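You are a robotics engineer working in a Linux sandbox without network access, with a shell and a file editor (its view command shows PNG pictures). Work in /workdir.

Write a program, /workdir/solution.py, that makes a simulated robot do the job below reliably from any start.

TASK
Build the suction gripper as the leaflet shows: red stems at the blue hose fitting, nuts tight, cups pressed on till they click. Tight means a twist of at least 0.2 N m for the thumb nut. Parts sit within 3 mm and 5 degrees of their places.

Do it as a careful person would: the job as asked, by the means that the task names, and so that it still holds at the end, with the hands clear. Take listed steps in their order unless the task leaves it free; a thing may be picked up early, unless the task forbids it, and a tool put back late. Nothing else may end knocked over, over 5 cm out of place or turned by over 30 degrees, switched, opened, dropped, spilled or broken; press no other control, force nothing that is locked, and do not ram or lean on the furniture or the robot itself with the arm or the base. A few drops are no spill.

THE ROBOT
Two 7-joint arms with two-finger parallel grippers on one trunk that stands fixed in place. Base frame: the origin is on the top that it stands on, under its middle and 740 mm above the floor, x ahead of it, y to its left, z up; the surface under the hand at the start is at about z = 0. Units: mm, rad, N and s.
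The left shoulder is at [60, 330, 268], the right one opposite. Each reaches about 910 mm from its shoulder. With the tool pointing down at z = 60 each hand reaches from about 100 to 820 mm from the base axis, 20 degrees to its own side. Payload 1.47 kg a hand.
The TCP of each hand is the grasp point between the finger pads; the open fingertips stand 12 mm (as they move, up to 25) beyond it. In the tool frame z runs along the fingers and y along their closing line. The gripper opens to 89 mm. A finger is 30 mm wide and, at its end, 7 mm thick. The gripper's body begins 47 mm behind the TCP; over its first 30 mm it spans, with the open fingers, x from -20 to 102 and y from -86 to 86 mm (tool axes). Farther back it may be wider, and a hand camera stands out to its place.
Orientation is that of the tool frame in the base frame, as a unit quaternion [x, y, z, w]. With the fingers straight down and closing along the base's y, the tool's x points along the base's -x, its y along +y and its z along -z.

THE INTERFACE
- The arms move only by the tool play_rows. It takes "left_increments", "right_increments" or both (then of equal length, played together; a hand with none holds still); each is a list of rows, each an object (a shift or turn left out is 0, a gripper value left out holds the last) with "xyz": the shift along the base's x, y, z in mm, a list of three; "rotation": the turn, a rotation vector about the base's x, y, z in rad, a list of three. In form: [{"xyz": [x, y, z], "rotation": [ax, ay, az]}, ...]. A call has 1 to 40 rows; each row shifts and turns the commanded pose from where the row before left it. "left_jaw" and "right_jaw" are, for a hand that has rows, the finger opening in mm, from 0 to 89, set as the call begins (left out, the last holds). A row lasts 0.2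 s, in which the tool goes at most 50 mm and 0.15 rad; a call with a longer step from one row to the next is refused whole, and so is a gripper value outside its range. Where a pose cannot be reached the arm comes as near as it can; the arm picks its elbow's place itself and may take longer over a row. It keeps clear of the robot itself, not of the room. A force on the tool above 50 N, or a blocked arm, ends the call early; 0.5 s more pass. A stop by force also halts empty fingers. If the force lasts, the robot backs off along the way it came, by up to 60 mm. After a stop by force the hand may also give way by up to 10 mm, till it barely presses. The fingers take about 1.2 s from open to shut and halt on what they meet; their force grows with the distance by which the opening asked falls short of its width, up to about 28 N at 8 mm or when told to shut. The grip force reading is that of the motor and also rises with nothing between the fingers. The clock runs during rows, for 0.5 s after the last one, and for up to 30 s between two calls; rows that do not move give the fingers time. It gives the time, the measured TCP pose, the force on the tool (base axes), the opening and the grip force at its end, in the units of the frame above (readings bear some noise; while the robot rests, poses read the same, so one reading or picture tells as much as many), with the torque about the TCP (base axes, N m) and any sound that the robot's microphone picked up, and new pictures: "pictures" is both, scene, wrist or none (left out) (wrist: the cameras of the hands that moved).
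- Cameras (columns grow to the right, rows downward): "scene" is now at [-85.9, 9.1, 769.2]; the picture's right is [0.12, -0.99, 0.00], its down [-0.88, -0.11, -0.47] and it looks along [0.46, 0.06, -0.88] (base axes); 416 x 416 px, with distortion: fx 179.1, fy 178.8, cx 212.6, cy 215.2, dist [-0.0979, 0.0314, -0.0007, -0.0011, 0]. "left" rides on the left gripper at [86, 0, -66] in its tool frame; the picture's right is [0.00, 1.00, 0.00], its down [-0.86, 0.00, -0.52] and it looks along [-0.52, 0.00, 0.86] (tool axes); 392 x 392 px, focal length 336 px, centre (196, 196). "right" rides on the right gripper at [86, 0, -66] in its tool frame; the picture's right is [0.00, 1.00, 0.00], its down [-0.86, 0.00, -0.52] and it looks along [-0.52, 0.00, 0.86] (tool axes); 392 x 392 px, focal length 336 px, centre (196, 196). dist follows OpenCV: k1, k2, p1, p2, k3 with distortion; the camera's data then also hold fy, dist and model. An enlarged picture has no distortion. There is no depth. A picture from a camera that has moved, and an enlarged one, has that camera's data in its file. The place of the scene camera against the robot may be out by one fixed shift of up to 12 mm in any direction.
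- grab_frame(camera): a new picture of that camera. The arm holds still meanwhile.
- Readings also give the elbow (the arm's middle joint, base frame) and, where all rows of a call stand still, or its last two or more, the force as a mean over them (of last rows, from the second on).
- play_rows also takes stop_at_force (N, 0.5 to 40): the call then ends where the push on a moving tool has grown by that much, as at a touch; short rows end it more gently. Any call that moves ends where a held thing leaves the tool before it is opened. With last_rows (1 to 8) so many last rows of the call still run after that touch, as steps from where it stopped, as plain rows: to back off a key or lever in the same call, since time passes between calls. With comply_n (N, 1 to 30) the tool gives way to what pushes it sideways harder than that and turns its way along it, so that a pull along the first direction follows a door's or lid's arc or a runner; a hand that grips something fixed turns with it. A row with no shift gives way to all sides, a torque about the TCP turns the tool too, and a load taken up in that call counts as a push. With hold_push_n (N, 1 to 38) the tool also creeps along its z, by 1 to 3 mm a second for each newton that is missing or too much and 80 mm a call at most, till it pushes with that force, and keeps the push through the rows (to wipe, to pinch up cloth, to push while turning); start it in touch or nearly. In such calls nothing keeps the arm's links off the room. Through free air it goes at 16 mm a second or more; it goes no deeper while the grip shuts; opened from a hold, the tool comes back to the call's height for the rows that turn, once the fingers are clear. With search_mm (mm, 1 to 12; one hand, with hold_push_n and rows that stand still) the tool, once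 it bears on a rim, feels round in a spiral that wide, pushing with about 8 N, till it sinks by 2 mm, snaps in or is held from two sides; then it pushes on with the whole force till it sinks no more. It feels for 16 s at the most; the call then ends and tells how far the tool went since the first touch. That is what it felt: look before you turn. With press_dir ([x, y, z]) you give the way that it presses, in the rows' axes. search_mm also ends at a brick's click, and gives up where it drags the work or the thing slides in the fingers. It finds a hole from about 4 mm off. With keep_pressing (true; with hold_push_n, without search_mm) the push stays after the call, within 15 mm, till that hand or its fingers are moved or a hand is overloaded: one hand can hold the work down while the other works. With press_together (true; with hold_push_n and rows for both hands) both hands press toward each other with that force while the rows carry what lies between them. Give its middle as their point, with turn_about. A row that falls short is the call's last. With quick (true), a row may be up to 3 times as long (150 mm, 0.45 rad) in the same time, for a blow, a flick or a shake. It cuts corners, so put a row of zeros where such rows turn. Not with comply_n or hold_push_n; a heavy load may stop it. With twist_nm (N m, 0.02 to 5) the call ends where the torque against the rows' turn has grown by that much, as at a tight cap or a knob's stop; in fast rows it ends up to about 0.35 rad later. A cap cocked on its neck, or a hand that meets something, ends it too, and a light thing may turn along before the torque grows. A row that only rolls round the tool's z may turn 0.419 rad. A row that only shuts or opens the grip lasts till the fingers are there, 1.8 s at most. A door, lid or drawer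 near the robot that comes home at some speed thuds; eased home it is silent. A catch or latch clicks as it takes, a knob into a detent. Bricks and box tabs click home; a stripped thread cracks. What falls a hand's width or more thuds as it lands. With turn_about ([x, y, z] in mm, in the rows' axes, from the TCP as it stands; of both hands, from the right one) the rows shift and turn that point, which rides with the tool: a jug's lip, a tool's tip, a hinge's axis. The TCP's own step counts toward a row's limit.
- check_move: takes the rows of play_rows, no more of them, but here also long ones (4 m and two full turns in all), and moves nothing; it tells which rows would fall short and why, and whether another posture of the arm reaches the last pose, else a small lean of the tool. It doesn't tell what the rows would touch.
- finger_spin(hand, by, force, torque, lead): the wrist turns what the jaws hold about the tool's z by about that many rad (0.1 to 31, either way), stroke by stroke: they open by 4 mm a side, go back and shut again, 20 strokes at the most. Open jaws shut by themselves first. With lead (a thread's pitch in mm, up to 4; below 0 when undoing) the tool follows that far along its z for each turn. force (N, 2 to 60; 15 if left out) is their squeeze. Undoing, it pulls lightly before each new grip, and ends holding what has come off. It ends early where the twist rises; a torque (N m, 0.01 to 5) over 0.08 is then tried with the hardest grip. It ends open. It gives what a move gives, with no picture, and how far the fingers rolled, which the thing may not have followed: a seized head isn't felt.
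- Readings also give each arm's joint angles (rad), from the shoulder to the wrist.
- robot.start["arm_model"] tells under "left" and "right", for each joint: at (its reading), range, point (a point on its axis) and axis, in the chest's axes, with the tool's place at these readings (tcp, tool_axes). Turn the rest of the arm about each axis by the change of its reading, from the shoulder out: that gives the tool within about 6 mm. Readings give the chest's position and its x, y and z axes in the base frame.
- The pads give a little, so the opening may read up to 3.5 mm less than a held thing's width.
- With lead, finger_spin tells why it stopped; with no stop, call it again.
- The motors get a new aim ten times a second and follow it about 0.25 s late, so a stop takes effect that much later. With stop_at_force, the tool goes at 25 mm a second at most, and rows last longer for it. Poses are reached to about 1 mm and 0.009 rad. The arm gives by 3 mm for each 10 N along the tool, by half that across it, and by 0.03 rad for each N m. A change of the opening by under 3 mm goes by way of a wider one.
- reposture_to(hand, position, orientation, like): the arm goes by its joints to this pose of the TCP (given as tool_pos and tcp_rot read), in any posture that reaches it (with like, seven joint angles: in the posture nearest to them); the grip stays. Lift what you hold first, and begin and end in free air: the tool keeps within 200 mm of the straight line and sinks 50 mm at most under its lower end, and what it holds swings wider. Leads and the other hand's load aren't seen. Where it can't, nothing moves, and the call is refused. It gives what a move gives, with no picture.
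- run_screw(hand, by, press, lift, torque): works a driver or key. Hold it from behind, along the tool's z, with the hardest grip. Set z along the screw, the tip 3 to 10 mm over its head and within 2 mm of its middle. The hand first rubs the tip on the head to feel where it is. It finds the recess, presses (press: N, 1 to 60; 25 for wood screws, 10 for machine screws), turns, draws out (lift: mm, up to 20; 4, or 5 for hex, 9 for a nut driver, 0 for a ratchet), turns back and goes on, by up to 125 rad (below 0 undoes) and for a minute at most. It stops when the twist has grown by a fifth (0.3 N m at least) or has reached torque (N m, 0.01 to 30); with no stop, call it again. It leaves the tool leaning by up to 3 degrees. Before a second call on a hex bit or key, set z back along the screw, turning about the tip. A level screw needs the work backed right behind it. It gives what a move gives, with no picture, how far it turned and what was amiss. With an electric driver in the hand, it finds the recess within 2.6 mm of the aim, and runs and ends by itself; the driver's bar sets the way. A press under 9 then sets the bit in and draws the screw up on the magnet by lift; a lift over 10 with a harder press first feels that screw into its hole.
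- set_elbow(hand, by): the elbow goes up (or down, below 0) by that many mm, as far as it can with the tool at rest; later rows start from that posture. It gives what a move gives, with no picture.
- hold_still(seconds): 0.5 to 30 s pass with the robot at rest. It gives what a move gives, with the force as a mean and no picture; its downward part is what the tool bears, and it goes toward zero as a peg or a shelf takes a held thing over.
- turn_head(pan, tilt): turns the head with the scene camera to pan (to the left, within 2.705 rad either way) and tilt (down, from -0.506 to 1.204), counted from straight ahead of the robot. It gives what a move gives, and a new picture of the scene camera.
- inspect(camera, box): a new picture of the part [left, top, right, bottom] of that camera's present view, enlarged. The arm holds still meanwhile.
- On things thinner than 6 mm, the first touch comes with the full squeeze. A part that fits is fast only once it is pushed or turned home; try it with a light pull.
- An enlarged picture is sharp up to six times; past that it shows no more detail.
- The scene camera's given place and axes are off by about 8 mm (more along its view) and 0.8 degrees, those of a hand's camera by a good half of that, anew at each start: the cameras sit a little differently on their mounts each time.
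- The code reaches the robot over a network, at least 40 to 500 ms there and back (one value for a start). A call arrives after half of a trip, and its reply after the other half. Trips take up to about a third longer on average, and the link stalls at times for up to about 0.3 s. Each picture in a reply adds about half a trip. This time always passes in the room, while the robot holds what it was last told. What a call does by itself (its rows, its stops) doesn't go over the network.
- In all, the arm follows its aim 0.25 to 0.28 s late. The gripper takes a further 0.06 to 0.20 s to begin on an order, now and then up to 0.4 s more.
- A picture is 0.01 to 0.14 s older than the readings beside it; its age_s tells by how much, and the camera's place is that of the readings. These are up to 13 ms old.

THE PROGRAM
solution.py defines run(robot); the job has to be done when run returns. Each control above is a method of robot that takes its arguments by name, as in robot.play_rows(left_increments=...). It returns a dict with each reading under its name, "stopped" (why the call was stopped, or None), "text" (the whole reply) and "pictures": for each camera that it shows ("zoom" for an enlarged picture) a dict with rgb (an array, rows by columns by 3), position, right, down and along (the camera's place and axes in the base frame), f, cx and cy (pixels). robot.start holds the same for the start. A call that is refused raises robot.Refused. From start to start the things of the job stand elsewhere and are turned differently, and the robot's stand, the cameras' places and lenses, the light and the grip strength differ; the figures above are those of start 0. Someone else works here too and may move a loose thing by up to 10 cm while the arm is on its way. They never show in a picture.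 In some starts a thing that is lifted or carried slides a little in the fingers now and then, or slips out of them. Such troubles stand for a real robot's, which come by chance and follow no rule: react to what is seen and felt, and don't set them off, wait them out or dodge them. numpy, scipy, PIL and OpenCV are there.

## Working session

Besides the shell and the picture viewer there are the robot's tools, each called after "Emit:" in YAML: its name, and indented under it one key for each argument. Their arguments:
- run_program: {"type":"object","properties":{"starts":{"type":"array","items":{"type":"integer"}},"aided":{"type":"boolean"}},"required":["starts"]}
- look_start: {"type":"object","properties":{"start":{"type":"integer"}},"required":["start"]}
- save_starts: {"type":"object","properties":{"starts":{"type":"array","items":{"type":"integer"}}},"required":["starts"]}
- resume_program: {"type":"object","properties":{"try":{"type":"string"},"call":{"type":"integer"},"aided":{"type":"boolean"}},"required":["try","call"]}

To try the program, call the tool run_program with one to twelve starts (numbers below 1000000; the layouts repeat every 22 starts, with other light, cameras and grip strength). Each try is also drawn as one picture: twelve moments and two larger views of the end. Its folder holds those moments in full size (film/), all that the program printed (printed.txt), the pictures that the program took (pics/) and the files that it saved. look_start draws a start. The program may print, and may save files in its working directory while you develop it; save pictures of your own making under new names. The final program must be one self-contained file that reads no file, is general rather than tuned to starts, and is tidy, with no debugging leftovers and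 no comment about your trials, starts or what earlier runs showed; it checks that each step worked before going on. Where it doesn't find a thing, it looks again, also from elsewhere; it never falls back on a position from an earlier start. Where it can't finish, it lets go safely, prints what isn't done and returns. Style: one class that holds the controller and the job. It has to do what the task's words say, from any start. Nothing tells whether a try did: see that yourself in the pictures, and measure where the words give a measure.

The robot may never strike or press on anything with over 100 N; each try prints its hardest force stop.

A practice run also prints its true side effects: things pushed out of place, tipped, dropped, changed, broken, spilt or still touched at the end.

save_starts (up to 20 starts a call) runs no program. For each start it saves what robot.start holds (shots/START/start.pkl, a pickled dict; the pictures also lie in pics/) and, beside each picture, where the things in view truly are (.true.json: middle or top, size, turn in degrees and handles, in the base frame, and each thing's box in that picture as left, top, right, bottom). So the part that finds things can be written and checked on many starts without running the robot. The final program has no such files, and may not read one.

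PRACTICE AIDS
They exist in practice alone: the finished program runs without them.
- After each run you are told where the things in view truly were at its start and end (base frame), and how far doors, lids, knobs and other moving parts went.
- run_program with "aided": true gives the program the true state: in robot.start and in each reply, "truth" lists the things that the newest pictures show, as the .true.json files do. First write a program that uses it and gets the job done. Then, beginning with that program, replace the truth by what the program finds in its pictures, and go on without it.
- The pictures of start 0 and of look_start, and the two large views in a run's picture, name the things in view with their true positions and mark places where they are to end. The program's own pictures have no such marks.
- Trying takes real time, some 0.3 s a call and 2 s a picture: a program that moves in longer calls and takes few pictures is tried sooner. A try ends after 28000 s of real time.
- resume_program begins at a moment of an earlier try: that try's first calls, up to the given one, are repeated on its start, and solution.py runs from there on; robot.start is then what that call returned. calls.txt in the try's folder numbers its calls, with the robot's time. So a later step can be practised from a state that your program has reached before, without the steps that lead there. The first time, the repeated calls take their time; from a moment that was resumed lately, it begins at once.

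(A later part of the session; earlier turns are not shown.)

```bash
cd /workdir; cat src/a_head.py src/g_core.py
```

```text
"""Builds the suction gripper of the leaflet: filters, stems, clamp bars, thumb nuts, cups.

Lengths are in mm, angles in rad, forces in N; places are in the robot's base frame.
"""
import heapq
from collections import Counter
from contextlib import suppress
from functools import lru_cache
from itertools import chain, islice, product
from types import SimpleNamespace as Record

import cv2
import numpy as np
from scipy import ndimage
from scipy.optimize import least_squares
from scipy.spatial import cKDTree
from scipy.spatial.distance import cdist
from scipy.spatial.transform import Rotation

UP = np.array([0.0, 0.0, 1.0])

# ---------------------------------------------------------------------------- the robot
SHOULDER = {"left": np.array([60.0, 330.0, 268.0]), "right": np.array([60.0, -330.0, 268.0])}
OTHER = {"left": "right", "right": "left"}
UPPER_ARM, FOREARM, ARM_BASE = 297.7, 351.2, 72.0
TIME_ALLOWED = 6000.0
TOOL_DOWN = np.diag([-1.0, 1.0, -1.0])
CAMERA_AT = np.array([86.0, 0.0, -66.0])
CAMERA_AXES = np.array([[0.0, 1.0, 0.0], [-0.8559, 0.0, -0.5172], [-0.5172, 0.0, 0.8559]]).T
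CAMERA_F, CAMERA_PX = 336.4, 392
PAST_THE_LOAD = (0.28, -0.22, 0.934)  # a line of sight, in the camera's axes, that a held part leaves free

# ---------------------------------------------------------------------------- the kit
# The manifold's x runs towards the hose fitting. Heights on the manifold count from the top of its plate.
PLATE_Z, PLATE_HALF = 48.0, (110.0, 50.0)
PORT_X, STUD_X, ROW_Y, PORT_RIM, PORT_DEPTH = 36.0, 94.0, 30.0, 7.35, 7.0
SPACER, STUD, BARB = 14.0, 36.0, 9.0
THREAD, LEAD, TIGHT, TWIST_STEP, FREE_FALL = 6.0, 1.0, 0.2, 0.1, 2.0
STEP_ENDS = (3, 7, 9, 13, 17)
CORNERS = ((1, 1), (1, -1), (-1, 1), (-1, -1))
LEAFLET_HALF, LEAFLET_DEPTH, LEAFLET_Z = 210.0, 96.5, 265.0
SLAB_Z, CHAMFER, BEVEL = 10.0, 1.5, 0.3


def turned_kind(count, hue, tilts, grip, profile):
    """hue: see colour_of, None for grey. tilts: how it can rest on the bench, in degrees from upright.

    grip: the heights between which the pads hold it. profile: (height, radius) from the foot up.
    """
    radius = max(r for z, r in profile if z >= grip[0])
    return Record(count=count, hue=hue, tilts=np.radians(tilts), grip=grip, width=2 * radius,
                  profile=profile, half=None)


def slab_kind(count, half, holes):
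    """A flat grey piece with holes (x, radius) along its middle."""
    return Record(count=count, hue=None, tilts=np.zeros(1), grip=(1.5, SLAB_Z), width=2 * half[1],
                  profile=((0, half[1]), (SLAB_Z, half[1])), half=half, holes=holes)


def stem_profile(height):
    return ((0, 12), (14, 12), (14.01, 6.5), (height - 10.5, 6.5), (height - 9, 5), (height - 8.99, 3.6),
            (height - 5, 3.6), (height - 4.8, 4), (height - 3.5, 4), (height, 2.8))


KINDS = {
    "filter": turned_kind(4, 1.0, (0, 90), (9, 18), ((0, 5), (1, 5.95), (17, 5.95), (18, 5))),
    "red stem": turned_kind(2, 0.5, (0, 98), (18, 44), stem_profile(67)),
    "grey stem": turned_kind(2, None, (0, 104), (18, 38), stem_profile(49)),
    "bar": slab_kind(2, (108.0, 13.0), ((PORT_X, 7.0), (-PORT_X, 7.0), (STUD_X, 3.5), (-STUD_X, 3.5))),
    "nut": turned_kind(4, 1.22, (0, 90, 180), (6, 18),
                       ((0, 7.5), (6, 7.5), (6.01, 12.4), (7, 12.9), (17, 12.9), (18, 12.3))),
    "cup": turned_kind(4, -1.97, (0, 59.2, 86.7, 180), (11, 26),
                       ((0, 9), (8.5, 9), (8.51, 11), (11.7, 16), (12.3, 16), (15.1, 11.5), (18, 16), (18.6, 16),
                        (21.8, 11.5), (25.4, 16.8), (26, 16.8))),
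    "board": slab_kind(0, (110.0, 60.0), ()),
}
KIT = [kind for kind in KINDS if KINDS[kind].count]


class Builder:
    def __init__(self, robot):
        self.robot = robot
        self.readings = dict(robot.start)
        self.aim = {hand: self.measured(hand) for hand in SHOULDER}
        self.mount = {hand: (CAMERA_AT, CAMERA_AXES) for hand in SHOULDER}
        self.pairs = {hand: [] for hand in SHOULDER}
        self.held = {hand: None for hand in SHOULDER}
        self.scene_shift = np.zeros(3)
        self.manifold = self.leaflet = self.fixed = self.board = None
        self.taken_from = {hand: None for hand in SHOULDER}
        self.loose, self.fitted, self.cluttered, self.failed_grips = [], {}, [], []
        self.seats, self.sounds, self.balks = [], "", Counter()
        self.strays, self.knocks, self.slack_nuts = [], 0, 0
        self.deadline = self.readings["t"] + TIME_ALLOWED

    # ------------------------------------------------------------------------ readings and rows
    def call(self, control, **arguments):
        if self.readings["t"] > self.deadline:
            self.deadline = self.readings["t"] + 200
            raise RuntimeError("the job takes too long")
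        reply = getattr(self.robot, control)(**arguments)
        self.readings.update(reply)
        self.sounds += str(reply.get("heard", ""))
        return reply

    def measured(self, hand):
        return (np.array(self.readings[hand + "_tool_pos"], float),
                Rotation.from_quat(self.readings[hand + "_tcp_rot"]).as_matrix())

    def width(self, hand):
        return self.readings[hand + "_grip_width"]

    def pose(self, hand):
        """The aim as a tool pose, its yaw counted on from the last joint's reading."""
        at, axes = self.aim[hand]
        yaw = heading(axes[:, 1]) - np.pi / 2
        pose = np.r_[at, yaw, np.arctan2(-axes[:, 2] @ level(yaw), -axes[2, 2])]
        joint = self.readings[hand + "_joint angles"][6] * (1 if hand == "left" else -1)
        nominal = heading(at - SHOULDER[hand]) - np.pi + joint
        pose[3] = nominal + wrap(yaw - nominal)
        return pose

    def play(self, hand, steps, jaw=None, **options):
        """Plays (shift, turn) steps as the rows of one call. Returns why it stopped early, or None.

        Raises InterruptedError if the held part has slipped out of the fingers.
        """
        at, axes = self.aim[hand]
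        rows, owed_shift, owed_spin = [], np.zeros(3), np.zeros(3)
        for shift, spin in steps:
            owed_shift, owed_spin = owed_shift + shift, owed_spin + spin
            shift, spin = np.round(owed_shift, 1), np.round(owed_spin, 3)
            at, axes, owed_shift, owed_spin = at + shift, turn(spin) @ axes, owed_shift - shift, owed_spin - spin
            rows.append({"xyz": shift.tolist(), "rotation": spin.tolist()})
        if jaw is not None:
            options[hand + "_jaw"] = float(np.clip(jaw, 0, 89))
        stopped = self.call("play_rows", **{hand + "_increments": rows}, **options)["stopped"]
        now, now_axes = self.measured(hand)
        pushing = "hold_push_n" in options
        astray = np.linalg.norm(now - at) > 12 or np.linalg.norm(rotvec(now_axes @ axes.T)) > 0.08
        if astray and not (stopped or pushing):
            stopped = "fell short"
        self.aim[hand] = (now, now_axes) if stopped or pushing else (at, axes)
        held = self.held[hand]
        if held is not None and self.width(hand) < least_span(held):
            self.held[hand] = None
            self.strays.append(carried(held, now, now_axes))
            raise InterruptedError(f"a {held.kind} slipped out")
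        return stopped

    def steps_to(self, hand, poses):
        frames = [self.aim[hand]] + [(pose[:3], axes_of(pose)) for pose in poses]
        return [(b[0] - a[0], rotvec(b[1] @ a[1].T)) for a, b in zip(frames, frames[1:])]

    def follow(self, hand, poses, jaw=None, **options):
        for first in range(0, len(poses), 40):
            stopped = self.play(hand, self.steps_to(hand, poses[first:first + 40]), jaw, **options)
            if stopped:
                return stopped
        return None

    def shift(self, hand, by, step, jaw=None, spin=np.zeros(3), **options):
        """Moves straight on from the present aim, `step` mm a row."""
        count = int(np.clip(np.ceil(max(np.linalg.norm(by) / step, np.linalg.norm(spin) / 0.1)), 1, 40))
        return self.play(hand, [(np.asarray(by) / count, spin / count)] * count, jaw, **options)

    def close_in(self, hand, goal, point, way, distances, **options):
        """Brings a point of the tool frame to its place at `goal` from the side `way`, righting errors as it comes."""
        axes = axes_of(goal)
        for distance in distances:
            at, now = self.measured(hand)
            spin = 0.7 * rotvec(axes @ now.T)
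            by = goal[:3] + distance * way + axes @ point - (at + turn(spin) @ now @ point)
            stopped = self.shift(hand, by, max(np.linalg.norm(by) / 3, 1.5), spin=spin, **options)
            if stopped:
                return stopped
        return None

    def set_jaw(self, hand, jaw):
        self.shift(hand, np.zeros(3), 1, jaw)

    def glide(self, hand, goal, step=30.0, jaw=None, **options):
        start = self.pose(hand)
        goal = np.r_[goal[:3], start[3] + wrap(goal[3] - start[3]), goal[4]]
        return self.follow(hand, eased(start, goal, step), jaw, **options)

    def roll(self, hand, by, jaw, step=0.41, **options):
        """Sets the fingers, and then rolls the hand about its own axis; `by` counts anticlockwise from above."""
        count, axis = int(abs(by) / step) + 2, -self.aim[hand][1][:, 2]
        shares = np.r_[0, 0.5, np.ones(count - 2), 0.5] / (count - 1)
        return self.play(hand, [(np.zeros(3), share * by * axis) for share in shares], jaw, **options)

    def trust_readings(self, hand, share):
        """Draws the remembered aim towards the measured pose, so that the two don't drift apart."""
        (at, axes), (now, now_axes) = self.aim[hand], self.measured(hand)
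        self.aim[hand] = (at + share * (now - at), turn(share * rotvec(now_axes @ axes.T)) @ axes)

    # ------------------------------------------------------------------------ getting about
    def obstacles(self, but=()):
        parts = [*self.loose, *self.fitted.values(), *filter(None, [self.board])]
        return np.vstack([self.fixed] + [part_points(part) for part in parts if not is_among(part, but)])

    def arm(self, hand):
        return limbs(hand, self.pose(hand), np.array(self.readings[hand + "_elbow"]))

    def elbow_room(self, hand, poses):
        """What the arm has to spare in these poses, from the other arm and from the wall."""
        arms, wall = np.array([limbs(hand, pose) for pose in poses]), wall_behind(self.leaflet, self.manifold)
        before_wall = (np.r_[wall[:2], 0] - arms[:, :12]) @ level(wall[2])
        return min(cdist(arms.reshape(-1, 3), self.arm(OTHER[hand])).min() - 180, before_wall.min() - 80)

    def boxes(self, hand, jaw=None):
        width = self.width(hand)
        boxes = hand_boxes(*sorted((width, width if jaw is None else jaw)))
        if self.held[hand] is not None:
            points = part_points(self.held[hand])
            points[:, 1] = np.abs(points[:, 1])
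            boxes = np.vstack([boxes, [[points.min(0) * [1, 0, 1], points.max(0)]]])
        return boxes

    def route(self, hand, goal, jaw=None):
        """Rows up, across and down to the goal, as low as is safe, that keep the last joint within its range."""
        start, shoulder = self.pose(hand), SHOULDER[hand]
        bearing = [heading(pose[:3] - shoulder) for pose in (start, goal)]
        goal = goal.copy()
        goal[3] += 2 * np.pi * np.round((bearing[1] - np.pi + wrist_roll(hand, goal) - goal[3]) / (2 * np.pi))
        radius = [np.linalg.norm((pose[:3] - shoulder)[:2]) for pose in (start, goal)]
        boxes, points = self.boxes(hand, jaw), self.obstacles()
        spare = min(0.0, self.elbow_room(hand, [start]) - 15)
        if self.elbow_room(hand, [goal]) < spare:
            return None
        wound_up = abs(start[3] - bearing[0] + np.pi) > 3.0
        bearable = 1.3 if wound_up else max(0.95, strain(hand, start), strain(hand, goal)) + 0.05
        least = min(12.0, *[gaps(boxes, pose, points).min() - 1 for pose in (start, goal)])
        step = 45.0 if self.held[hand] is None else 32.0
        near = np.linalg.norm(goal[:2] - start[:2]) < 40
        floor = 0 if near else 85 - min(lowest(boxes, pose) - pose[2] for pose in (start, goal))
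        best = None
        for height in (0, 150, 185, 225, 270, 330, 400):
            for bend in (0.0, 1.0):
                ends = [np.r_[p[:2], max(p[2], floor, height, min(start[2], goal[2])), p[3:]] for p in (start, goal)]
                length = np.hypot(radius[1] - radius[0], max(radius) * (bearing[1] - bearing[0]))
                spin = np.linalg.norm(ends[1][3:] - ends[0][3:])
                span = 1.03 * max(np.hypot(length, ends[1][2] - ends[0][2]) / step, spin / 0.14)
                across = []
                for t, *_ in eased(np.zeros(5), np.eye(5)[0], 1 / max(span, 0.1)):
                    pose = ends[0] + t * (ends[1] - ends[0])
                    arc = shoulder + np.interp(t, (0, 1), radius) * level(np.interp(t, (0, 1), bearing))
                    pose[:2] += bend * (arc[:2] - pose[:2])
                    across.append(pose)
                path = [p for a, b in ((start, ends[0]), (ends[1], goal)) for p in
                        (across if a is ends[1] else []) + (eased(a, b, step) if abs(a[2] - b[2]) > 1 else [])]
                if max(strain(hand, pose) for pose in path) > bearable or self.elbow_room(hand, path) < spare:
                    continue
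                room = min(gaps(boxes, pose, points).min() for pose in path)
                if room >= least:
                    return path
                if room > 2 and (best is None or room > best[0]):
                    best = (room, path)

    def can_follow(self, hand, path):
        path = path[::-1][::1 + len(path) // 30][::-1]
        rows = [{"xyz": shift.tolist(), "rotation": spin.tolist()} for shift, spin in self.steps_to(hand, path)]
        return hand + " hand would fall short" not in self.robot.check_move(**{hand + "_increments": rows})

    def raise_elbow(self, hand):
        """Brings the elbow back over the line from shoulder to wrist, away from the walls and the mast."""
        out = unit((wrist_place(hand, self.pose(hand)) - SHOULDER[hand]) * [1, 1, 0])
        if abs(np.cross(out, self.readings[hand + "_elbow"] - SHOULDER[hand])[2]) > 45:
            self.call("set_elbow", hand=hand, by=300)

    def travel(self, hand, goal, jaw=None, onward=()):
        """Goes to the goal if it can, and if it could go on from there to the poses `onward`."""
        path = self.route(hand, goal, jaw)
        if not path or not self.can_follow(hand, [*path, *onward]):
            return False
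        bearings = np.unwrap([heading(wrist_place(hand, pose) - SHOULDER[hand]) for pose in path])
        swept = np.cumsum(np.abs(np.diff(bearings, prepend=bearings[0])))
        legs = np.floor(swept / (swept[-1] + 1e-6) * np.ceil(swept[-1] / 0.9))
        for leg in np.unique(legs):
            stopped = self.follow(hand, [pose for pose, k in zip(path, legs) if k == leg], jaw)
            if stopped and "force" in stopped:
                self.knocks += 1
                if self.knocks > 2:
                    raise RuntimeError("an arm keeps meeting something")
            self.raise_elbow(hand)
            if stopped:
                return False
        self.trust_readings(hand, 0.5)
        return True

    def reach(self, hand, goal, jaw=None, onward=()):
        self.make_room(OTHER[hand], goal)
        return self.travel(hand, goal, jaw, onward)

    def make_room(self, hand, goal=None):
        """Parks this hand away from the manifold, and from the other arm on its way to `goal`."""
        other, start = OTHER[hand], self.pose(hand)
        way = () if goal is None else np.linspace(self.pose(other), goal, 4)[1:]
        over_work = on_floor_plan(self.manifold, 0, 0, np.array([150, 300, 450]))
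        busy = np.vstack([over_work, *(limbs(other, pose) for pose in way)])

        def crowding(pose):
            return np.linalg.norm(np.maximum(320 - cdist(limbs(hand, pose), busy).min(1), 0))

        now, roll = crowding(start), np.clip(wrist_roll(hand, start), -2.0, 2.0)
        if now < 70:
            return
        spots = [np.r_[(SHOULDER[hand] + r * level(a))[:2], z, a - np.pi + roll, 0.0]
                 for r, z in ((300, 320), (400, 320), (500, 350)) for a in np.arange(-1.8, 1.81, 0.15)]
        spots = sorted((spot for spot in spots if crowding(spot) < now - 65 and self.elbow_room(hand, [spot]) > 0),
                       key=lambda spot: crowding(spot) + 0.15 * np.linalg.norm(spot[:3] - start[:3]))
        boxes, points = self.boxes(hand), self.obstacles()
        for spot in islice((spot for spot in spots if gaps(boxes, spot, points).min() > 35), 20):
            if self.travel(hand, spot):
                return

    def stand_clear(self):
        for hand in SHOULDER:
            self.make_room(hand)

    # ------------------------------------------------------------------------ cameras
    def stated_tool(self, picture):
        view = make_view(picture)
        axes = view.axes @ CAMERA_AXES.T
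        return view.at - axes @ CAMERA_AT, axes

    def hand_view(self, hand, picture):
        """The picture with its camera's true place: the stated one, tied to the readings and the measured mount."""
        at, axes = self.stated_tool(picture)
        pairs = self.pairs[hand]
        if pairs:
            tilt = turn(np.mean([rotvec(read[1] @ stated[1].T) for read, stated in pairs], 0))
            frames = np.vstack([np.c_[np.eye(3), read[1]] for read, _ in pairs])
            shifts = np.concatenate([read[0] - tilt @ stated[0] for read, stated in pairs])
            shift = np.linalg.solve(frames.T @ frames + np.diag([0, 0, 0, 0.1, 0.1, 0.1]), frames.T @ shifts)
            at, axes = tilt @ at + shift[:3] + axes @ shift[3:], tilt @ axes
        view = make_view(picture, at + axes @ self.mount[hand][0], axes @ self.mount[hand][1])
        view.tool, view.width, view.bench = (at, axes), self.width(hand), (self.manifold, self.leaflet)
        return view

    def picture(self, camera, eye=None, place=None, radius=None):
        """A new picture; with a place, enlarged to that radius round it as seen from `eye`."""
        if place is None:
            return self.call("grab_frame", camera=camera)["pictures"][camera]
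        size = eye.rgb.shape[0]
        half = int(np.clip(eye.f * radius / np.linalg.norm(place - eye.at), size / 12, size / 2))
        u, v = np.clip(np.round(project(eye, place)), half, size - half).astype(int).tolist()
        return self.call("inspect", camera=camera, box=[u - half, v - half, u + half, v + half])["pictures"]["zoom"]

    def eye(self, hand, tool=None):
        at, axes = tool or self.measured(hand)
        return Record(at=at + axes @ self.mount[hand][0], axes=axes @ self.mount[hand][1], f=CAMERA_F,
                      centre=np.full(2, CAMERA_PX / 2 - 0.5), rgb=np.empty((CAMERA_PX, CAMERA_PX, 0)))

    def look(self, hand, place=None, radius=None):
        return self.hand_view(hand, self.picture(hand, self.eye(hand), place, radius))

    def look_from_head(self, place=None, radius=None):
        view = make_view(self.picture("scene", self.head, place, radius))
        view.at = view.at + self.scene_shift
        return view

    # ------------------------------------------------------------------------ finding the work
    def find_bench(self):
        pan, tilt = self.readings["head pan, tilt"]
        picture = self.robot.start["pictures"]["scene"]
        for turned in (0.0, 0.3, -0.3, None):
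            self.head = make_view(picture)
            self.manifold = find_manifold(self.head, np.array([330.0, 0.0]), 340)
            self.leaflet = None if self.manifold is None else find_leaflet(self.head, self.manifold)
            if self.leaflet is not None:
                self.fixed = fixed_points(self.manifold, self.leaflet)
                return
            if turned is None:
                raise RuntimeError("the manifold and its leaflet were not found")
            for hand, side in (("left", 1), ("right", -1)):
                self.glide(hand, self.pose(hand) + [-20, side * 40, 30, 0, 0])
            picture = self.call("turn_head", pan=pan + turned, tilt=tilt)["pictures"]["scene"]

    def calibrate(self, hand):
        """Measures where the camera sits on the hand, and the manifold's pose, from views of the four ports."""
        manifold, shots = self.manifold, []
        way = -1 if wrist_roll(hand, self.pose(hand)) > 0 else 1
        plan = [(0, 0, 215, -2.0), (-60, 0, 165, -2.0), (60, 0, 165, -1.4), (0, 0, 100, -0.5), (-40, -40, 190, 0.6),
                (40, 0, 120, 1.6), (0, 0, 200, 1.0), (-50, 0, 140, 0.0), (50, 0, 140, -1.0)]
        for x, y, height, roll in plan:
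            at = on_floor_plan(manifold, x, y, PLATE_Z + height)
            pose = np.r_[at, heading(at - SHOULDER[hand]) - np.pi + way * roll, 0.0]
            if strain(hand, pose) > 0.9 or not self.reach(hand, pose, 89):
                continue
            self.call("hold_still", seconds=0.5)
            picture = self.picture(hand, self.eye(hand), np.r_[manifold[:2], PLATE_Z], 85 if shots else 115)
            self.pairs[hand].append((self.measured(hand), self.stated_tool(picture)))
            seen, rims = sight_ports(self.hand_view(hand, picture), manifold)
            if len(rims) >= 2:
                shots.append((picture, rims))
                manifold = seen
            if len(shots) >= 6:
                break
        if len(shots) < 4:
            raise RuntimeError(f"the {hand} camera could not be measured on the manifold")
        sightings = [(*self.hand_view(hand, picture).tool, k, ray)
                     for picture, rims in shots for k, ray in rims.items()]
        self.mount[hand], manifold, error = solve_mount(sightings, manifold)
        if error > 0.6:
            raise RuntimeError(f"the views of the {hand} camera do not agree")
        self.manifold = manifold
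```

```bash
cd /workdir; cat src/j_job.py
```

```text
    # ------------------------------------------------------------------------ putting the parts in
    def seat_pose(self, hand, held, seat, yaws=None, but=()):
        """The best tool pose that has the held part in its seat, as (cost, pose); the pose is None if there is none."""
        width, points = KINDS[held.kind].width, self.obstacles(but)
        pitch, best = righting_pitch(held), (np.inf, None)
        if yaws is None:
            yaws = heading(seat.axes[:, 0]) + (np.array([0, np.pi]) if seat.kind == "bar" else YAWS)
        for yaw in yaws:
            pose = np.r_[seat.at - tool_axes(yaw, pitch) @ held.at, yaw, pitch]
            effort = max(strain(hand, pose), strain(hand, pose + [0, 0, seat.entry + 15, 0, 0]))
            roll = wrist_roll(hand, pose)
            swing = abs(roll - wrist_roll(hand, self.pose(hand)))
            cost = 2 * effort ** 2 + 12 * max(0, effort - 0.9) + 0.1 * swing + abs(roll) * (seat.kind == "nut")
            if effort < 1.12 + 0.08 * (len(yaws) == 1) and cost < best[0]:
                release = pose + [0, 0, FREE_FALL * (seat.kind == "filter"), 0, 0]
                room = room_at(hand_boxes(width, width + 9), release, points, UP)
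                if room > -1 - (len(yaws) == 1):
                    best = min(best, (cost + 3 / (2 + min(room, 10)), pose), key=lambda option: option[0])
        return best

    def above_seat(self, hand, seat):
        return carried(self.held[hand], *self.measured(hand)).at[2] - seat.at[2]

    def bring(self, hand, seat):
        """Carries the held part to just above where it enters. Returns whether it got there."""
        yaws = list(heading(seat.axes[:, 0]) + (np.array([0, np.pi]) if seat.kind == "bar" else YAWS))
        there = False
        for _ in range(5):
            pose = self.seat_pose(hand, self.held[hand], seat, yaws)[1]
            there = pose is not None and self.reach(hand, pose + [0, 0, seat.entry + 14, 0, 0], onward=[pose])
            if there or pose is None:
                break
            yaws = [yaw for yaw in yaws if abs(wrap(yaw - pose[3])) > 0.4]
        self.check_held(hand)
        if not there:
            self.balks[hand] += 1
            return False
        held = self.held[hand]
        along = held.axes[:, 0] @ tool_axes(0, pose[4]).T
        final = self.seat_pose(hand, held, seat, [pose[3] - np.arctan(along[1] / along[0]) * (seat.kind == "bar")])[1]
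        if final is None or abs(final[4] - pose[4]) > 0.3:
            return False
        foot = held.at - UP @ axes_of(final) * height_of(held.kind) / 2
        return not self.close_in(hand, final, foot, UP, seat.entry + np.array([8, 4, 1.5]), stop_at_force=5)

    def centre(self, hand, seat):
        """Nudges the held part until its foot is over the seat, a bar also in line with it."""
        for _ in range(5):
            part = carried(self.held[hand], *self.measured(hand))
            foot = part.at - part.axes[:, 2] / part.axes[2, 2] * height_of(part.kind) / 2
            by = (seat.at - foot) * [1, 1, 0]
            skew = np.arctan(np.tan(heading(seat.axes[:, 0]) - heading(part.axes[:, 0]))) * (seat.kind == "bar")
            if np.linalg.norm(by) + 0.6 * STUD_X * abs(skew) < 0.55:
                return
            self.shift(hand, 0.7 * by, 1.5, spin=0.7 * skew * UP)

    def lower(self, hand, seat, rest):
        """Lowers the held part to `rest` above its seat, giving way where it rubs. Returns whether it got there."""
        for force in (4, 6, 6, 8, 8):
            before = self.above_seat(hand, seat)
            self.shift(hand, -UP * (before - rest + 2), 1.5, stop_at_force=force)
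            now = self.above_seat(hand, seat)
            if now < rest + 1.2 or now > before - 1:
                break
        return now < rest + 1.2

    def press(self, hand, force, **options):
        self.play(hand, [(np.zeros(3), np.zeros(3))] * 4, hold_push_n=force, press_dir=(-UP).tolist(), **options)

    def put_in(self, hand, seat, feel):
        """Brings the held part home, a nut to the start of its thread; with `feel`, it may feel round for the hole."""
        rest, self.sounds = THREAD * (seat.kind == "nut"), ""

        def is_home():
            return -3 < self.above_seat(hand, seat) - rest < 1.5 + FREE_FALL * (seat.kind == "filter")

        self.centre(hand, seat)
        if seat.kind == "bar" and self.lower(hand, seat, STUD - SPACER + 4):
            self.centre(hand, seat)
        if self.lower(hand, seat, rest):
            self.press(hand, 6)
        elif feel:
            self.press(hand, 8, search_mm=3)
        if seat.kind == "cup" and "snap" not in self.sounds and self.above_seat(hand, seat) < BARB - 2:
            self.press(hand, 18)
        if not is_home():
            self.check_held(hand)
        return is_home() and (seat.kind != "cup" or "snap" in self.sounds)

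    def roll_range(self, hand, pose):
        """The highest and the lowest yaw to which the hand can roll from this pose."""
        boxes, points, ends = self.boxes(hand)[2:], self.obstacles(), []
        for way in (0.2, -0.2):
            end = pose
            for step in (pose + [0, 0, 0, k * way, 0] for k in range(1, 26)):
                within = np.sign(way) * (wrist_roll(hand, pose) + step[3] - pose[3]) < 2.5
                if not within or gaps(boxes, step, points).min() < 4 or self.elbow_room(hand, [step]) < -25:
                    break
                end = step
            ends.append(end[3])
        return ends

    def twist_home(self, hand, by):
        """Turns a snug nut on in short steps, gripping hard. Returns whether it twice bore well over TIGHT."""
        idle, borne = self.readings[hand + "_moment"][2], 0
        self.set_jaw(hand, 0)
        for _ in range(int(by / TWIST_STEP)):
            self.play(hand, [(np.zeros(3), -TWIST_STEP / 3 * UP)] * 3)
            borne += self.readings[hand + "_moment"][2] - idle > 1.3 * TIGHT
            if borne == 2:
                return self.width(hand) > KINDS["nut"].width - 5
        return False

    def tighten(self, hand, seat):
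        """Starts the held nut on its thread, runs it down in strokes and twists it. Returns whether it is tight."""
        self.play(hand, [(np.zeros(3), -0.13 * UP)] * 12, hold_push_n=4, twist_nm=0.15,
                  turn_about=(self.measured(hand)[1] @ self.held[hand].at).tolist())
        width, self.held[hand], snug = KINDS["nut"].width, None, False
        self.set_jaw(hand, width + 10)
        middle = np.array([0, 0, fingertip(width) - 4])
        pose = np.r_[seat.at + UP * middle[2], self.pose(hand)[3], 0]
        self.close_in(hand, pose, middle, UP, (0,))
        first, last = self.roll_range(hand, pose)
        for _ in range(int(3 * np.pi * THREAD / LEAD / max(first - last, 1)) + 4):
            self.roll(hand, first - self.pose(hand)[3], width + 10)
            self.close_in(hand, np.r_[pose[:3], first, 0], middle, UP, (0,))
            if snug and self.twist_home(hand, min(1.4, first - last)):
                return True
            snug = self.roll(hand, last - self.pose(hand)[3], width - 4, twist_nm=TIGHT / 2)
        return False

    def install(self, number):
        """One go at filling a seat. Returns whether the part was left in it."""
        seat = self.seats[number]
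        hand = self.fetch(seat)
        for attempt in range(3):
            if not self.bring(hand, seat):
                break
            if self.put_in(hand, seat, feel=attempt > 0 or seat.kind != "bar"):
                fast = seat.kind != "nut" or self.tighten(hand, seat)
                self.let_go(hand, KINDS[seat.kind].width + 9, UP, max(45, seat.entry + 20))
                self.fitted[number] = seat
                if self.confirm(hand, number) and not fast:
                    self.slack_nuts += 1
                return number in self.fitted
            self.shift(hand, UP * max(5.0, seat.entry + 14 - self.above_seat(hand, seat)), 3)
        self.check_held(hand)
        self.set_down(hand)
        return False

    # ------------------------------------------------------------------------ checking the work
    def confirm(self, hand, number):
        """Looks whether a part is in its seat, in doubt from other sides too; if it is not, the seat is open again."""
        seat = self.seats[number]
        distance, radius = (250, None) if seat.kind == "bar" else (170, 50)
        view = self.look(hand, seat.at if radius else None, radius)
        for yaw in (*(self.pose(hand)[3] + np.array([1.0, -1.0, 2.5])), None):
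            if view is not None and sits_in(seat, view):
                return True
            if yaw is not None:
                view = self.go_and_look(hand, seat.at, distance, yaw, view, radius)
        del self.fitted[number]
        self.strays.append(seat)
        return False

    def review(self):
        """Confirms all the fitted parts that are not yet covered."""
        middle = np.r_[self.manifold[:2], PLATE_Z + 20]
        numbers = [number for number, seat in self.fitted.items() if seat.cover not in self.fitted]
        first = self.nearest_hand(middle)
        hand = next((hand for hand in (first, OTHER[first]) if numbers and self.go_and_look(hand, middle, 270)), first)
        for number in numbers:
            self.confirm(hand, number)

    # ------------------------------------------------------------------------ the job
    def build(self):
        self.find_bench()
        for hand in sorted(SHOULDER, key=lambda hand: np.linalg.norm(self.pose(hand)[:2] - self.manifold[:2])):
            self.calibrate(hand)
        self.survey()
        self.seats = seats_on(self.manifold)
        self.fill_seats()

    def open_seats(self):
        return [number for number in range(len(self.seats)) if number not in self.fitted]

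    def fill_seats(self):
        setbacks = 0
        while self.open_seats():
            number = self.open_seats()[0]
            try:
                done, trouble = self.install(number), f"a {self.seats[number].kind} did not go into its place"
            except InterruptedError as slip:
                done, trouble = False, slip
                self.lift_empty_hands()
            setbacks += not done
            if setbacks > 25:
                raise RuntimeError(trouble)
            if done:
                self.balks.clear()
            else:
                print(f"Trying again: {trouble}.")
            if not done or number in STEP_ENDS:
                self.review()
            while self.strays:
                self.track_down(self.strays.pop(0))

    def lift_empty_hands(self):
        for hand in SHOULDER:
            if self.held[hand] is None and self.pose(hand)[2] < 150:
                self.let_go(hand, self.width(hand) + 9, UP, 70)

    def withdraw(self):
        """Sets down what is still held, and takes both hands clear of the work."""
        for hand in SHOULDER:
            if self.held[hand] is not None:
                with suppress(InterruptedError):
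                    self.set_down(hand)
        self.lift_empty_hands()
        if self.fixed is not None:
            self.stand_clear()

    def run(self):
        for step in (self.build, self.withdraw):
            try:
                step()
            except Exception as trouble:
                print(f"Stopped: {trouble}.")
        missing = [self.seats[number].kind for number in self.open_seats()] if self.seats else ["all parts"]
        print("Not fitted: " + ", ".join(missing) + "." if missing else "All parts of the suction gripper are fitted.")
        if self.slack_nuts:
            print(f"Not shown to be tight: {self.slack_nuts} of the nuts.")
```

```bash
cd /workdir; cat src/h_track.py src/i_handle.py
```

```text
    def survey(self):
        """Ties the head's camera to the manifold, and looks over the bench with it."""
        self.stand_clear()
        view = self.look_from_head(np.r_[self.manifold[:2], PLATE_Z], 170)
        seen = find_ports(view, self.manifold)[1]
        if seen is not None:
            self.scene_shift = self.scene_shift + np.r_[self.manifold[:2] - seen[:2], 0]
        view = self.look_from_head(on_floor_plan(self.leaflet, 40, 0, 110), 280)
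        self.leaflet = find_leaflet(view, self.manifold, self.leaflet)
        self.fixed = fixed_points(self.manifold, self.leaflet)
        for view in self.head_views():
            self.note(view)
        self.look_for_board()

    def look_for_board(self):
        """Finds the parts board beyond the hose fitting: with the head's camera or, in doubt, with a hand's."""
        place, boards = on_floor_plan(self.manifold, 270, 0, 0), []
        for view in chain([self.look_from_head(place, 300)], self.views_of(place, 420, 2)):
            boards += filter(None, [find_board(view, self.manifold, self.leaflet)])
            self.board = max(boards, key=merit, default=None)
            if boards and self.board.score > 0.7:
                return

    def head_views(self):
        for x in (0, 350, -350):
            for y in (-130, 120):
                yield self.look_from_head(on_floor_plan(self.manifold, x, y, 0), 215)

    # ------------------------------------------------------------------------ keeping track of the loose parts
    def taken(self):
        in_hand = [carried(part, *self.measured(hand)) for hand, part in self.held.items() if part]
        return [*self.fitted.values(), *in_hand]

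    def is_loose(self, part):
        return is_among(part, self.loose)

    def forget(self, part):
        self.loose = [other for other in self.loose if other is not part]

    def in_sight(self, view, part, share=0.9):
        points = part_points(part)
        shown = in_picture(view, project(view, points), 3) & ~masked(view, points)
        shown &= ~out_of_sight(view.at, points + UP, self.manifold, self.leaflet)
        return shown.mean() > share

    def note(self, view, thorough=False):
        """Brings the list of loose parts up to date with a picture."""
        close = hasattr(view, "tool")
        error = 4.0 if close else 8.0
        odd = [part for part in self.loose if close and (part.at[2] > PLATE_Z or tilt_of(part) > 0.3)
               and fit_part(part, [view], (3, 3, 1, 0.05, 0.05, 0.1)).score > 0.55]
        toppled = thorough or any(part.kind == "grey stem" and tilt_of(part) > 0.3 for part in self.loose)
        seen = detect(view, KIT, self.manifold, self.leaflet, self.taken() + odd, toppled)
        for part in [part for part in self.loose if not is_among(part, odd)]:
            alike = [other for other in seen if other.kind == part.kind and separation(other, part) < 22]
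            again = min(alike, key=lambda other: separation(other, part), default=None)
            seen = [other for other in seen if other is not again]
            if again is not None and again.score > (0.3 if KINDS[part.kind].hue is not None else 0.5):
                moved = np.linalg.norm(again.at - part.at) > 3 * error
                if again.score > 0.62 and (moved or error <= part.error) and self.in_sight(view, again, 0.7):
                    vars(part).update(vars(again), error=error)
            elif close and self.in_sight(view, part) and (KINDS[part.kind].hue is None or filling(part, view) < 0.2):
                covers = [other for other in self.loose + self.taken() if other is not part and other.kind != "bar"]
                if part.kind == "bar" or not any(crosses(view.at, part.at, other) for other in covers):
                    self.forget(part)
        for part in seen:
            if part.score > {"grey stem": 0.68, "bar": 0.62}.get(part.kind, 0.55) - 0.13 * thorough:
                part.error = error
                self.loose.append(part)
        if close and self.board is not None and self.in_sight(view, self.board, 0.3):
            board = fit_part(self.board, [view], (4, 4, 0.02, 0.002, 0.002, 0.03), reaches=(8, 5, 3, 2))
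            self.board = board if board.score > 0.4 else self.board

    def go_and_look(self, hand, place, distance, yaw=None, unlike=None, radius=None):
        """A view of the place, taken near this yaw and from another side than the view `unlike`, or else None."""
        yaw, now = self.pose(hand)[3] if yaw is None else yaw, self.pose(hand)[3]
        jaw = 89 if self.held[hand] is None else None
        sight = CAMERA_AXES @ ([0, 0, 1] if self.held[hand] is None else PAST_THE_LOAD)
        boxes, points, options = self.boxes(hand, jaw), self.obstacles(), []
        for far in (1.0, 1.25, 1.55):
            for pitch in (0.0, -0.3, 0.3, -0.55):
                for aside in YAWS - np.pi:
                    axes = tool_axes(yaw + aside, pitch)
                    along = axes @ sight
                    eye = place - distance * far * along
                    pose = np.r_[eye - axes @ CAMERA_AT, yaw + aside, pitch]
                    if strain(hand, pose) < 0.92 and (unlike is None or along @ unit(place - unlike.at) < 0.91):
                        swing = abs(wrist_roll(hand, pose) - wrist_roll(hand, np.r_[pose[:3], now, 0]))
                        cost = 0.6 * abs(aside) + 0.15 * swing + 2 * abs(pitch) + 3 * far + 2 * strain(hand, pose) ** 2
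                        options.append((cost, pose, eye))
        failed = []
        for _, pose, eye in sorted(options, key=lambda option: option[0]):
            ring = place + [[0, 0, 6], [7, 0, 0], [-7, 0, 0], [0, 7, 0], [0, -7, 0]]
            if place[2] < PLATE_Z and out_of_sight(eye, ring, self.manifold, self.leaflet).sum() > 1:
                continue
            if len(failed) < 8 and all(np.linalg.norm(eye - other) > 60 for other in failed):
                if lowest(boxes, pose) > 72 and gaps(boxes, pose, points).min() > 12:
                    if self.reach(hand, pose, jaw):
                        return self.look(hand, place if radius else None, radius)
                    failed.append(eye)
        return None

    def nearest_hand(self, place):
        return min(SHOULDER, key=lambda hand: abs(np.linalg.norm((place - SHOULDER[hand])[:2]) - 330))

    def views_of(self, place, distance, count):
        """Close views of a place, each from another side."""
        first, view = self.nearest_hand(place), None
        for k in range(count):
            for hand in (first, OTHER[first]):
                new = self.go_and_look(hand, place, distance, self.pose(hand)[3] + 2.1 * (k > 0), view)
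                if new is not None:
                    view = new
                    yield view
                    break

    def views_in_search(self, kind, near):
        """(view, whether to look hard): round `near`, from the head, and then all over the bench with the hands."""
        for again in (False, True):
            thorough = again or near is not None
            for place in [near] * (near is not None) + [np.r_[self.manifold[:2], PLATE_Z]] * again:
                yield from ((view, True) for view in self.views_of(place, 300, 3))
            self.stand_clear()
            yield from ((view, thorough) for view in self.head_views())
            side = 1 if kind in ("filter", "cup") else -1
            rows = ((-200, 0, 170), (-280, -100, 90))[again]
            places = [on_floor_plan(self.manifold, side * x, y, 0)
                      for k, x in enumerate((230, 460, 0, -230, -460, 660, -660)) for y in rows[::(1, -1)[k % 2]]]
            for place in places:
                yield from ((view, thorough) for view in self.views_of(place, 330, 1))

    def count(self, kind):
        return sum(part.kind == kind for part in self.loose)

    def search(self, kind, near, most=None):
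        """Looks for one more part of this kind, in `most` pictures. Returns whether it found one."""
        known = self.count(kind)
        for view, thorough in islice(self.views_in_search(kind, near), most):
            self.note(view, thorough)
            if self.count(kind) > known:
                return True
        return False

    def track_down(self, stray):
        """Looks where a part that fell has come to rest: on the seat below it, or round there."""
        for seat in (self.seats[number] for number in self.open_seats()):
            if seat.kind == stray.kind and np.linalg.norm((seat.at - stray.at)[:2]) < 25:
                views = list(self.views_of(seat.at + UP * seat.entry / 2, 260 if seat.kind == "bar" else 180, 2))
                fits = [fit_part(make_part(seat.kind, seat.at + UP * rise, seat.axes), views, (2, 2, 3, 0.1, 0.1, 0.05))
                        for rise in np.arange(0, seat.entry + 3, 3.0) if views]
                if fits and max(fit.score for fit in fits) > 0.55:
                    self.loose.append(max(fits, key=lambda fit: fit.score))
                    return
        self.search(stray.kind, np.r_[stray.at[:2], 20], 9)

    def examine(self, part, hand, yaw=None):
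        """Measures a part and its neighbours from two sides. Returns whether it is there."""
        distance, views = 290 if part.kind == "bar" else 185, []
        yaws = [None, None] if yaw is None else [yaw + 0.9 * np.sign(wrap(self.pose(hand)[3] - yaw)), yaw]
        for yaw in yaws:
            unlike = views[0] if views else None
            view = (self.go_and_look(hand, part.at, distance, yaw, unlike)
                    or self.go_and_look(OTHER[hand], part.at, distance, None, unlike))
            if view is None:
                self.forget(part)
            else:
                self.note(view)
            if not self.is_loose(part):
                return False
            views.append(view)
        for other in self.loose:
            near = min(separation(other, part), separation(part, other)) < 85
            if other is part or near and all(self.in_sight(view, other, 0.7) for view in views):
                found = locate(other, views)
                if found.score > (0.55 if KINDS[other.kind].hue is None else 0.45):
                    vars(other).update(vars(found))
                elif other is part:
                    self.forget(part)
        for other in sorted(self.loose, key=lambda other: (other is not part, other.error)):
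            for twin in self.loose if self.is_loose(other) else ():
                if twin is not other and twin.kind == other.kind and separation(twin, other) < radius_of(other.kind):
                    self.forget(twin)
        return self.is_loose(part)

    # ------------------------------------------------------------------------ taking and setting down
    def grips(self, part, seat, but=()):
        """The ways to take a part, the best first; `direct` ones go to the seat, the others back to the bench.

        After each time that none was of use, tighter and more awkward ones count too.
        """
        queue, need = [], min(self.balks["grip"], 2)
        fitting = self.fitting_costs(seat) if seat is not None else {}
        relay = 2.5 + 5 * (part.kind == "bar") + 1.5 * self.balks["relay"] * (tilt_of(part) < 0.2)
        for cost, held, poses in grips_on(part, PITCHES if tilt_of(part) < 0.2 else np.arange(-6, 11) / 10, need > 0):
            lean = np.pi / 2 if is_askew(held) else abs(righting_pitch(held))
            plans = [(False, relay + way[0]) for way in ways_down(held, 0.3)[:1]]
            if seat is not None and lean < (0.5 if part.kind == "bar" else 0.2) and abs(held.at[0]) < 25:
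                plans.append((True, 6 * lean))
            for hand, pose in product(SHOULDER, poses):
                effort = strain(hand, pose)
                if effort < 0.97 + 0.1 * need:
                    swing = abs(wrist_roll(hand, pose) - wrist_roll(hand, self.pose(hand)))
                    total = cost + 3 * effort ** 2 + 0.1 * swing + np.linalg.norm(pose[:2] - SHOULDER[hand][:2]) / 500
                    queue += [Record(cost=total + extra + more + (fitting[hand] if direct else 0), hand=hand, pose=pose,
                                     jaw=span_of(held) + spare, held=held, direct=direct)
                              for direct, extra in plans for spare, more in ((15, 0.0), (7, 0.8))]
        queue = sorted((grip.cost, k, False, grip) for k, grip in enumerate(queue))
        points, seatable, least = self.obstacles([part, *but]), {}, -0.6 * need
        while queue:
            cost, k, checked, grip = heapq.heappop(queue)
            if any(hand == grip.hand and np.linalg.norm((grip.pose - pose) * [1, 1, 1, 0, 160]) < 14
                   and abs(wrap(grip.pose[3] - pose[3])) < 0.4 for hand, pose in self.failed_grips):
                continue
            if checked:
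                yield grip
                continue
            boxes, key = hand_boxes(span_of(grip.held), grip.jaw), (grip.hand, id(grip.held))
            room = room_at(boxes, grip.pose, points, -axes_of(grip.pose)[:, 2], least)
            if room >= least and grip.direct and key not in seatable:
                seatable[key] = self.seat_pose(grip.hand, grip.held, seat, but=[part, *but])[1] is not None
            if room >= least and (not grip.direct or seatable[key]):
                tightness = 4 / (1 + np.clip(room, 0, 10)) - 4 / 11 - 5 * min(room, 0)
                heapq.heappush(queue, (cost + tightness, k, True, grip))

    def fitting_costs(self, seat):
        """For each hand, how much harder than the other one it finds it to fill this seat."""
        held = next(grips_on(seat, (0.0,)))[1]
        costs = {hand: min(self.seat_pose(hand, held, seat)[0], 20) + 2 * self.balks[hand] for hand in SHOULDER}
        return {hand: cost - min(costs.values()) for hand, cost in costs.items()}

    def best_grip(self, part, seat, but=()):
        return next(self.grips(part, seat, but), None)

    def approach(self, part, grip):
        self.failed_grips.append((grip.hand, grip.pose))
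        return self.reach(grip.hand, backed_off(grip.pose, stand_off(part.kind)), grip.jaw, [grip.pose])

    def take(self, part, grip):
        """From just before the part, grips it and lifts it. Returns whether the hand holds it."""
        hand, pose, width = grip.hand, grip.pose, span_of(grip.held)
        way, tip = -axes_of(pose)[:, 2], np.array([0, 0, fingertip(width)])
        view = self.look(hand, *(() if part.kind == "bar" else (part.at, 45)))
        again = fit_part(part, [view], (1.0, 1.0, 0.2, 0.01, 0.01, 0.01), reaches=(2, 1.2, 1))
        if again.score < min(0.4, 0.6 * part.score):
            part.error = 8.0
            self.note(self.look(hand))
            self.glide(hand, backed_off(pose, 90))
            return False
        pose = np.r_[pose[:3] + (again.at - part.at) * [1, 1, 0], pose[3:]]
        if self.close_in(hand, pose, tip, way, (9, 0), stop_at_force=4):
            self.glide(hand, backed_off(pose, 90))
            part.error = 8.0
            return False
        self.set_jaw(hand, 0)
        held = relative(again, *self.measured(hand))
        held.at[1] = 0.0
        self.forget(part)
        if not least_span(held) < self.width(hand) < width + 3:
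            self.let_go(hand, grip.jaw + 6, way)
            part.error = 8.0
            self.loose.append(part)
            return False
        self.held[hand], self.failed_grips, away = held, [], clear_of_bases(again)
        self.check_held(hand, fresh=True)
        if away.any():
            self.shift(hand, away + 2 * UP, 4, stop_at_force=5)
        self.taken_from[hand] = np.r_[self.pose(hand)[:2], pose[2:]]
        self.shift(hand, 6 * UP, 3)
        self.glide(hand, backed_off(self.pose(hand), stand_off(part.kind) + 50 * (part.at[2] > PLATE_Z)), 15)
        return True

    def check_held(self, hand, fresh=False):
        """Measures how the part sits in the fingers: before the lift it may be off sideways, later it may slide."""
        held = self.held[hand]
        expected = carried(held, *self.measured(hand))
        view = self.look(hand, *(() if held.kind == "bar" else (expected.at, 16 + 0.6 * height_of(held.kind))))
        expected, closing, wide = carried(held, *view.tool), view.tool[1][:, 1], (8, 6, 4, 3, 2, 1.2, 1)
        frame = np.c_[np.cross(closing, UP), closing, UP]
        likely = (4, 0.4) if fresh else (0.4, 4)
        cases = ((0.4, 0.4, 0.01, (1.5, 1.2, 1)), (*likely, 0.01, wide), (*likely, 0.2, wide))
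        fits = [fit_part(expected, [view], (aside, 0.25, down, 0.005, tilt, 0.005), frame, reaches)
                for aside, down, tilt, reaches in cases]
        doubts = (0, 0.05, 0.07 if KINDS[held.kind].hue is None else 0.18)
        self.held[hand] = relative(fits[np.argmax([fit.score - doubt for fit, doubt in zip(fits, doubts)])], *view.tool)

    def let_go(self, hand, jaw, way=UP, distance=45):
        self.held[hand] = None
        self.set_jaw(hand, jaw)
        self.shift(hand, 12 * way, 6)
        self.shift(hand, (distance - 12) * way, 17)

    def free_spots(self, hand, held):
        """(pose of the tool, place) for setting the held part down on the open bench, the best first."""
        boxes, points = hand_boxes(span_of(held), span_of(held) + 14), self.obstacles()
        low = cKDTree(np.vstack([points[points[:, 2] < 90][:, :2], *self.cluttered]))
        places = on_floor_plan(self.manifold, *np.mgrid[-420:421:30, -300:151:30].reshape(2, -1), 0)
        places = places[places[:, 0] > 110]
        space = low.query(places[:, :2])[0]
        here, options = self.measured(hand)[0], []
        for place, clear in zip(places[space > 50], space[space > 50]):
            own, other = [np.linalg.norm((place - SHOULDER[side])[:2]) for side in (hand, OTHER[hand])]
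            cost = np.linalg.norm(place - here) / 500 + 60 / min(clear, 110) + max(0, 240 - np.linalg.norm(place)) / 60
            cost += sum(max(0, 290 - r, r - 560) for r in (own, other)) / 80 + max(0, own - other) / 120
            options.append((cost, place))
        spots, ways, roll_now = [], ways_down(held)[:3], wrist_roll(hand, self.pose(hand))
        options.sort(key=lambda option: option[0])
        for (cost, place), (extra, pitch, height), yaw in product(options[:50], ways, YAWS[::2]):
            pose = np.r_[place[:2] - (tool_axes(yaw, pitch) @ held.at)[:2], height, yaw, pitch]
            effort, roll = strain(hand, pose), wrist_roll(hand, pose)
            awkward = 2 * effort ** 2 + 0.1 * abs(roll - roll_now) + max(0.0, abs(roll) - 1.0) * (abs(pitch) > 0.3)
            if effort < 0.85:
                spots.append((cost + extra + awkward, pose, place))
        for _, pose, place in sorted(spots, key=lambda spot: spot[0]):
            footprint = part_points(carried(held, pose[:3], axes_of(pose)))[:, :2]
            if all(np.linalg.norm(place[:2] - other) > 45 for other in self.cluttered):
                if low.query(footprint)[0].min() > 22 and room_at(boxes, pose, points, UP) > 10:
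                    yield pose, place

    def set_down(self, hand):
        """Sets the held part down on bare bench, as upright as the grip allows, or else where it came from."""
        bare = None
        for pose, place in islice(self.free_spots(hand, self.held[hand]), 12):
            if bare is None or np.linalg.norm(bare - place) > 1:
                view = self.go_and_look(hand, place, 260, pose[3])
                if view is None or not is_bare(view, place, self.taken()):
                    self.cluttered.append(place[:2])
                    continue
                bare = place
            if self.reach(hand, pose + [0, 0, 30, 0, 0], onward=[pose]):
                self.check_held(hand)
                ways = ways_down(self.held[hand]) or [(0, *pose[[4, 2]])]
                _, pitch, height = min(ways, key=lambda way: way[0] + 12 * abs(way[1] - pose[4]))
                if self.put_down(hand, np.r_[pose[:2], height, pose[3], pitch]):
                    return
                self.cluttered.append(place[:2])
        pose, self.cluttered = self.taken_from[hand], []
        if not (self.reach(hand, backed_off(pose, 45) + [0, 0, 7, 0, 0]) and self.put_down(hand, pose)):
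            raise RuntimeError("there is no place to set a part down")

    def put_down(self, hand, pose):
        """Lowers the held part and lets go of it, unless it meets something high up. Returns whether it let go."""
        above = self.pose(hand)
        self.glide(hand, pose + [0, 0, 7, 0, 0], 10, stop_at_force=4)
        self.shift(hand, UP * (pose[2] - 0.7 - self.measured(hand)[0][2]), 1.2, stop_at_force=2)
        if self.measured(hand)[0][2] > pose[2] + 12:
            self.glide(hand, above, 10)
            return False
        part = carried(self.held[hand], *self.measured(hand))
        part.error = 8.0
        self.let_go(hand, span_of(self.held[hand]) + 14, unit(UP - axes_of(pose)[:, 2]), 60)
        self.loose.append(part)
        return True

    def in_the_way(self, part, seat):
        """A part that lies on this one, or that keeps the fingers from it; a fitted bar has to come off for that."""
        if part.kind == "bar" and part.at[2] > PLATE_Z and self.best_grip(part, seat) is None:
            for number in [number for number, other in self.fitted.items() if other.kind == "bar"]:
                bar = self.fitted.pop(number)
                self.loose.append(make_part("bar", bar.at, bar.axes))
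                return self.loose[-1]
        near = [other for other in self.loose if other is not part and (other.kind != "bar" or self.balks["grip"])
                and min(separation(other, part), separation(part, other)) < 70 and other.at[2] > part.at[2] - 30]
        for other in near if part.kind == "bar" else ():
            local = np.abs((part_points(other) - part.at) @ part.axes)
            if np.any(np.all(local[:, :2] < np.add(KINDS["bar"].half, 4), 1)):
                return other

        def can_take(but):
            grip = self.best_grip(part, seat, but)
            return grip is not None and (grip.direct or part.kind != "bar")

        if not near or can_take([]) or not can_take(near):
            return None
        nearest = min(near, key=lambda other: separation(other, part))
        return next((other for other in near if can_take([other])), nearest)

    def fetch(self, seat):
        """Takes a part for this seat, first turning it up or clearing its way as needed. Returns the hand."""
        blocked, snags, lost_at, blocker = [], Counter(), None, None

        def trouble(part):
            work = np.linalg.norm(part.at - seat.at) / 300 + work_left(tilt_of(part)) / 30 + snags[id(part)]
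            return work - part.score - 1.5 * (part.at[2] > PLATE_Z)

        for _ in range(20):
            if not self.count(seat.kind) and not self.search(seat.kind, lost_at):
                raise RuntimeError(f"no {seat.kind} is to be found")
            part = blocker or min((part for part in self.loose if part.kind == seat.kind), key=trouble)
            aim, blocked = (None, [*blocked, part]) if blocker else (seat, [part])
            grip, blocker = self.best_grip(part, aim), None
            if grip is None:
                self.failed_grips = []
            if not self.examine(part, grip.hand if grip else self.nearest_hand(part.at), grip and grip.pose[3]):
                lost_at = part.at
                continue
            snags[id(part)] += 0.3
            blocker = self.in_the_way(part, aim)
            if blocker and not is_among(blocker, blocked):
                continue
            blocker = None
            grip = next((grip for grip in islice(self.grips(part, aim), 16) if self.approach(part, grip)), None)
            if grip is None:
                self.balks["grip"] += 1
                if self.balks["grip"] % 4 == 1:
                    self.look_for_board()
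            elif self.take(part, grip):
                if grip.direct:
                    return grip.hand
                self.balks["relay"] += tilt_of(part) < 0.2 and aim is not None
                self.set_down(grip.hand)
        raise RuntimeError(f"no {seat.kind} could be picked up")
```

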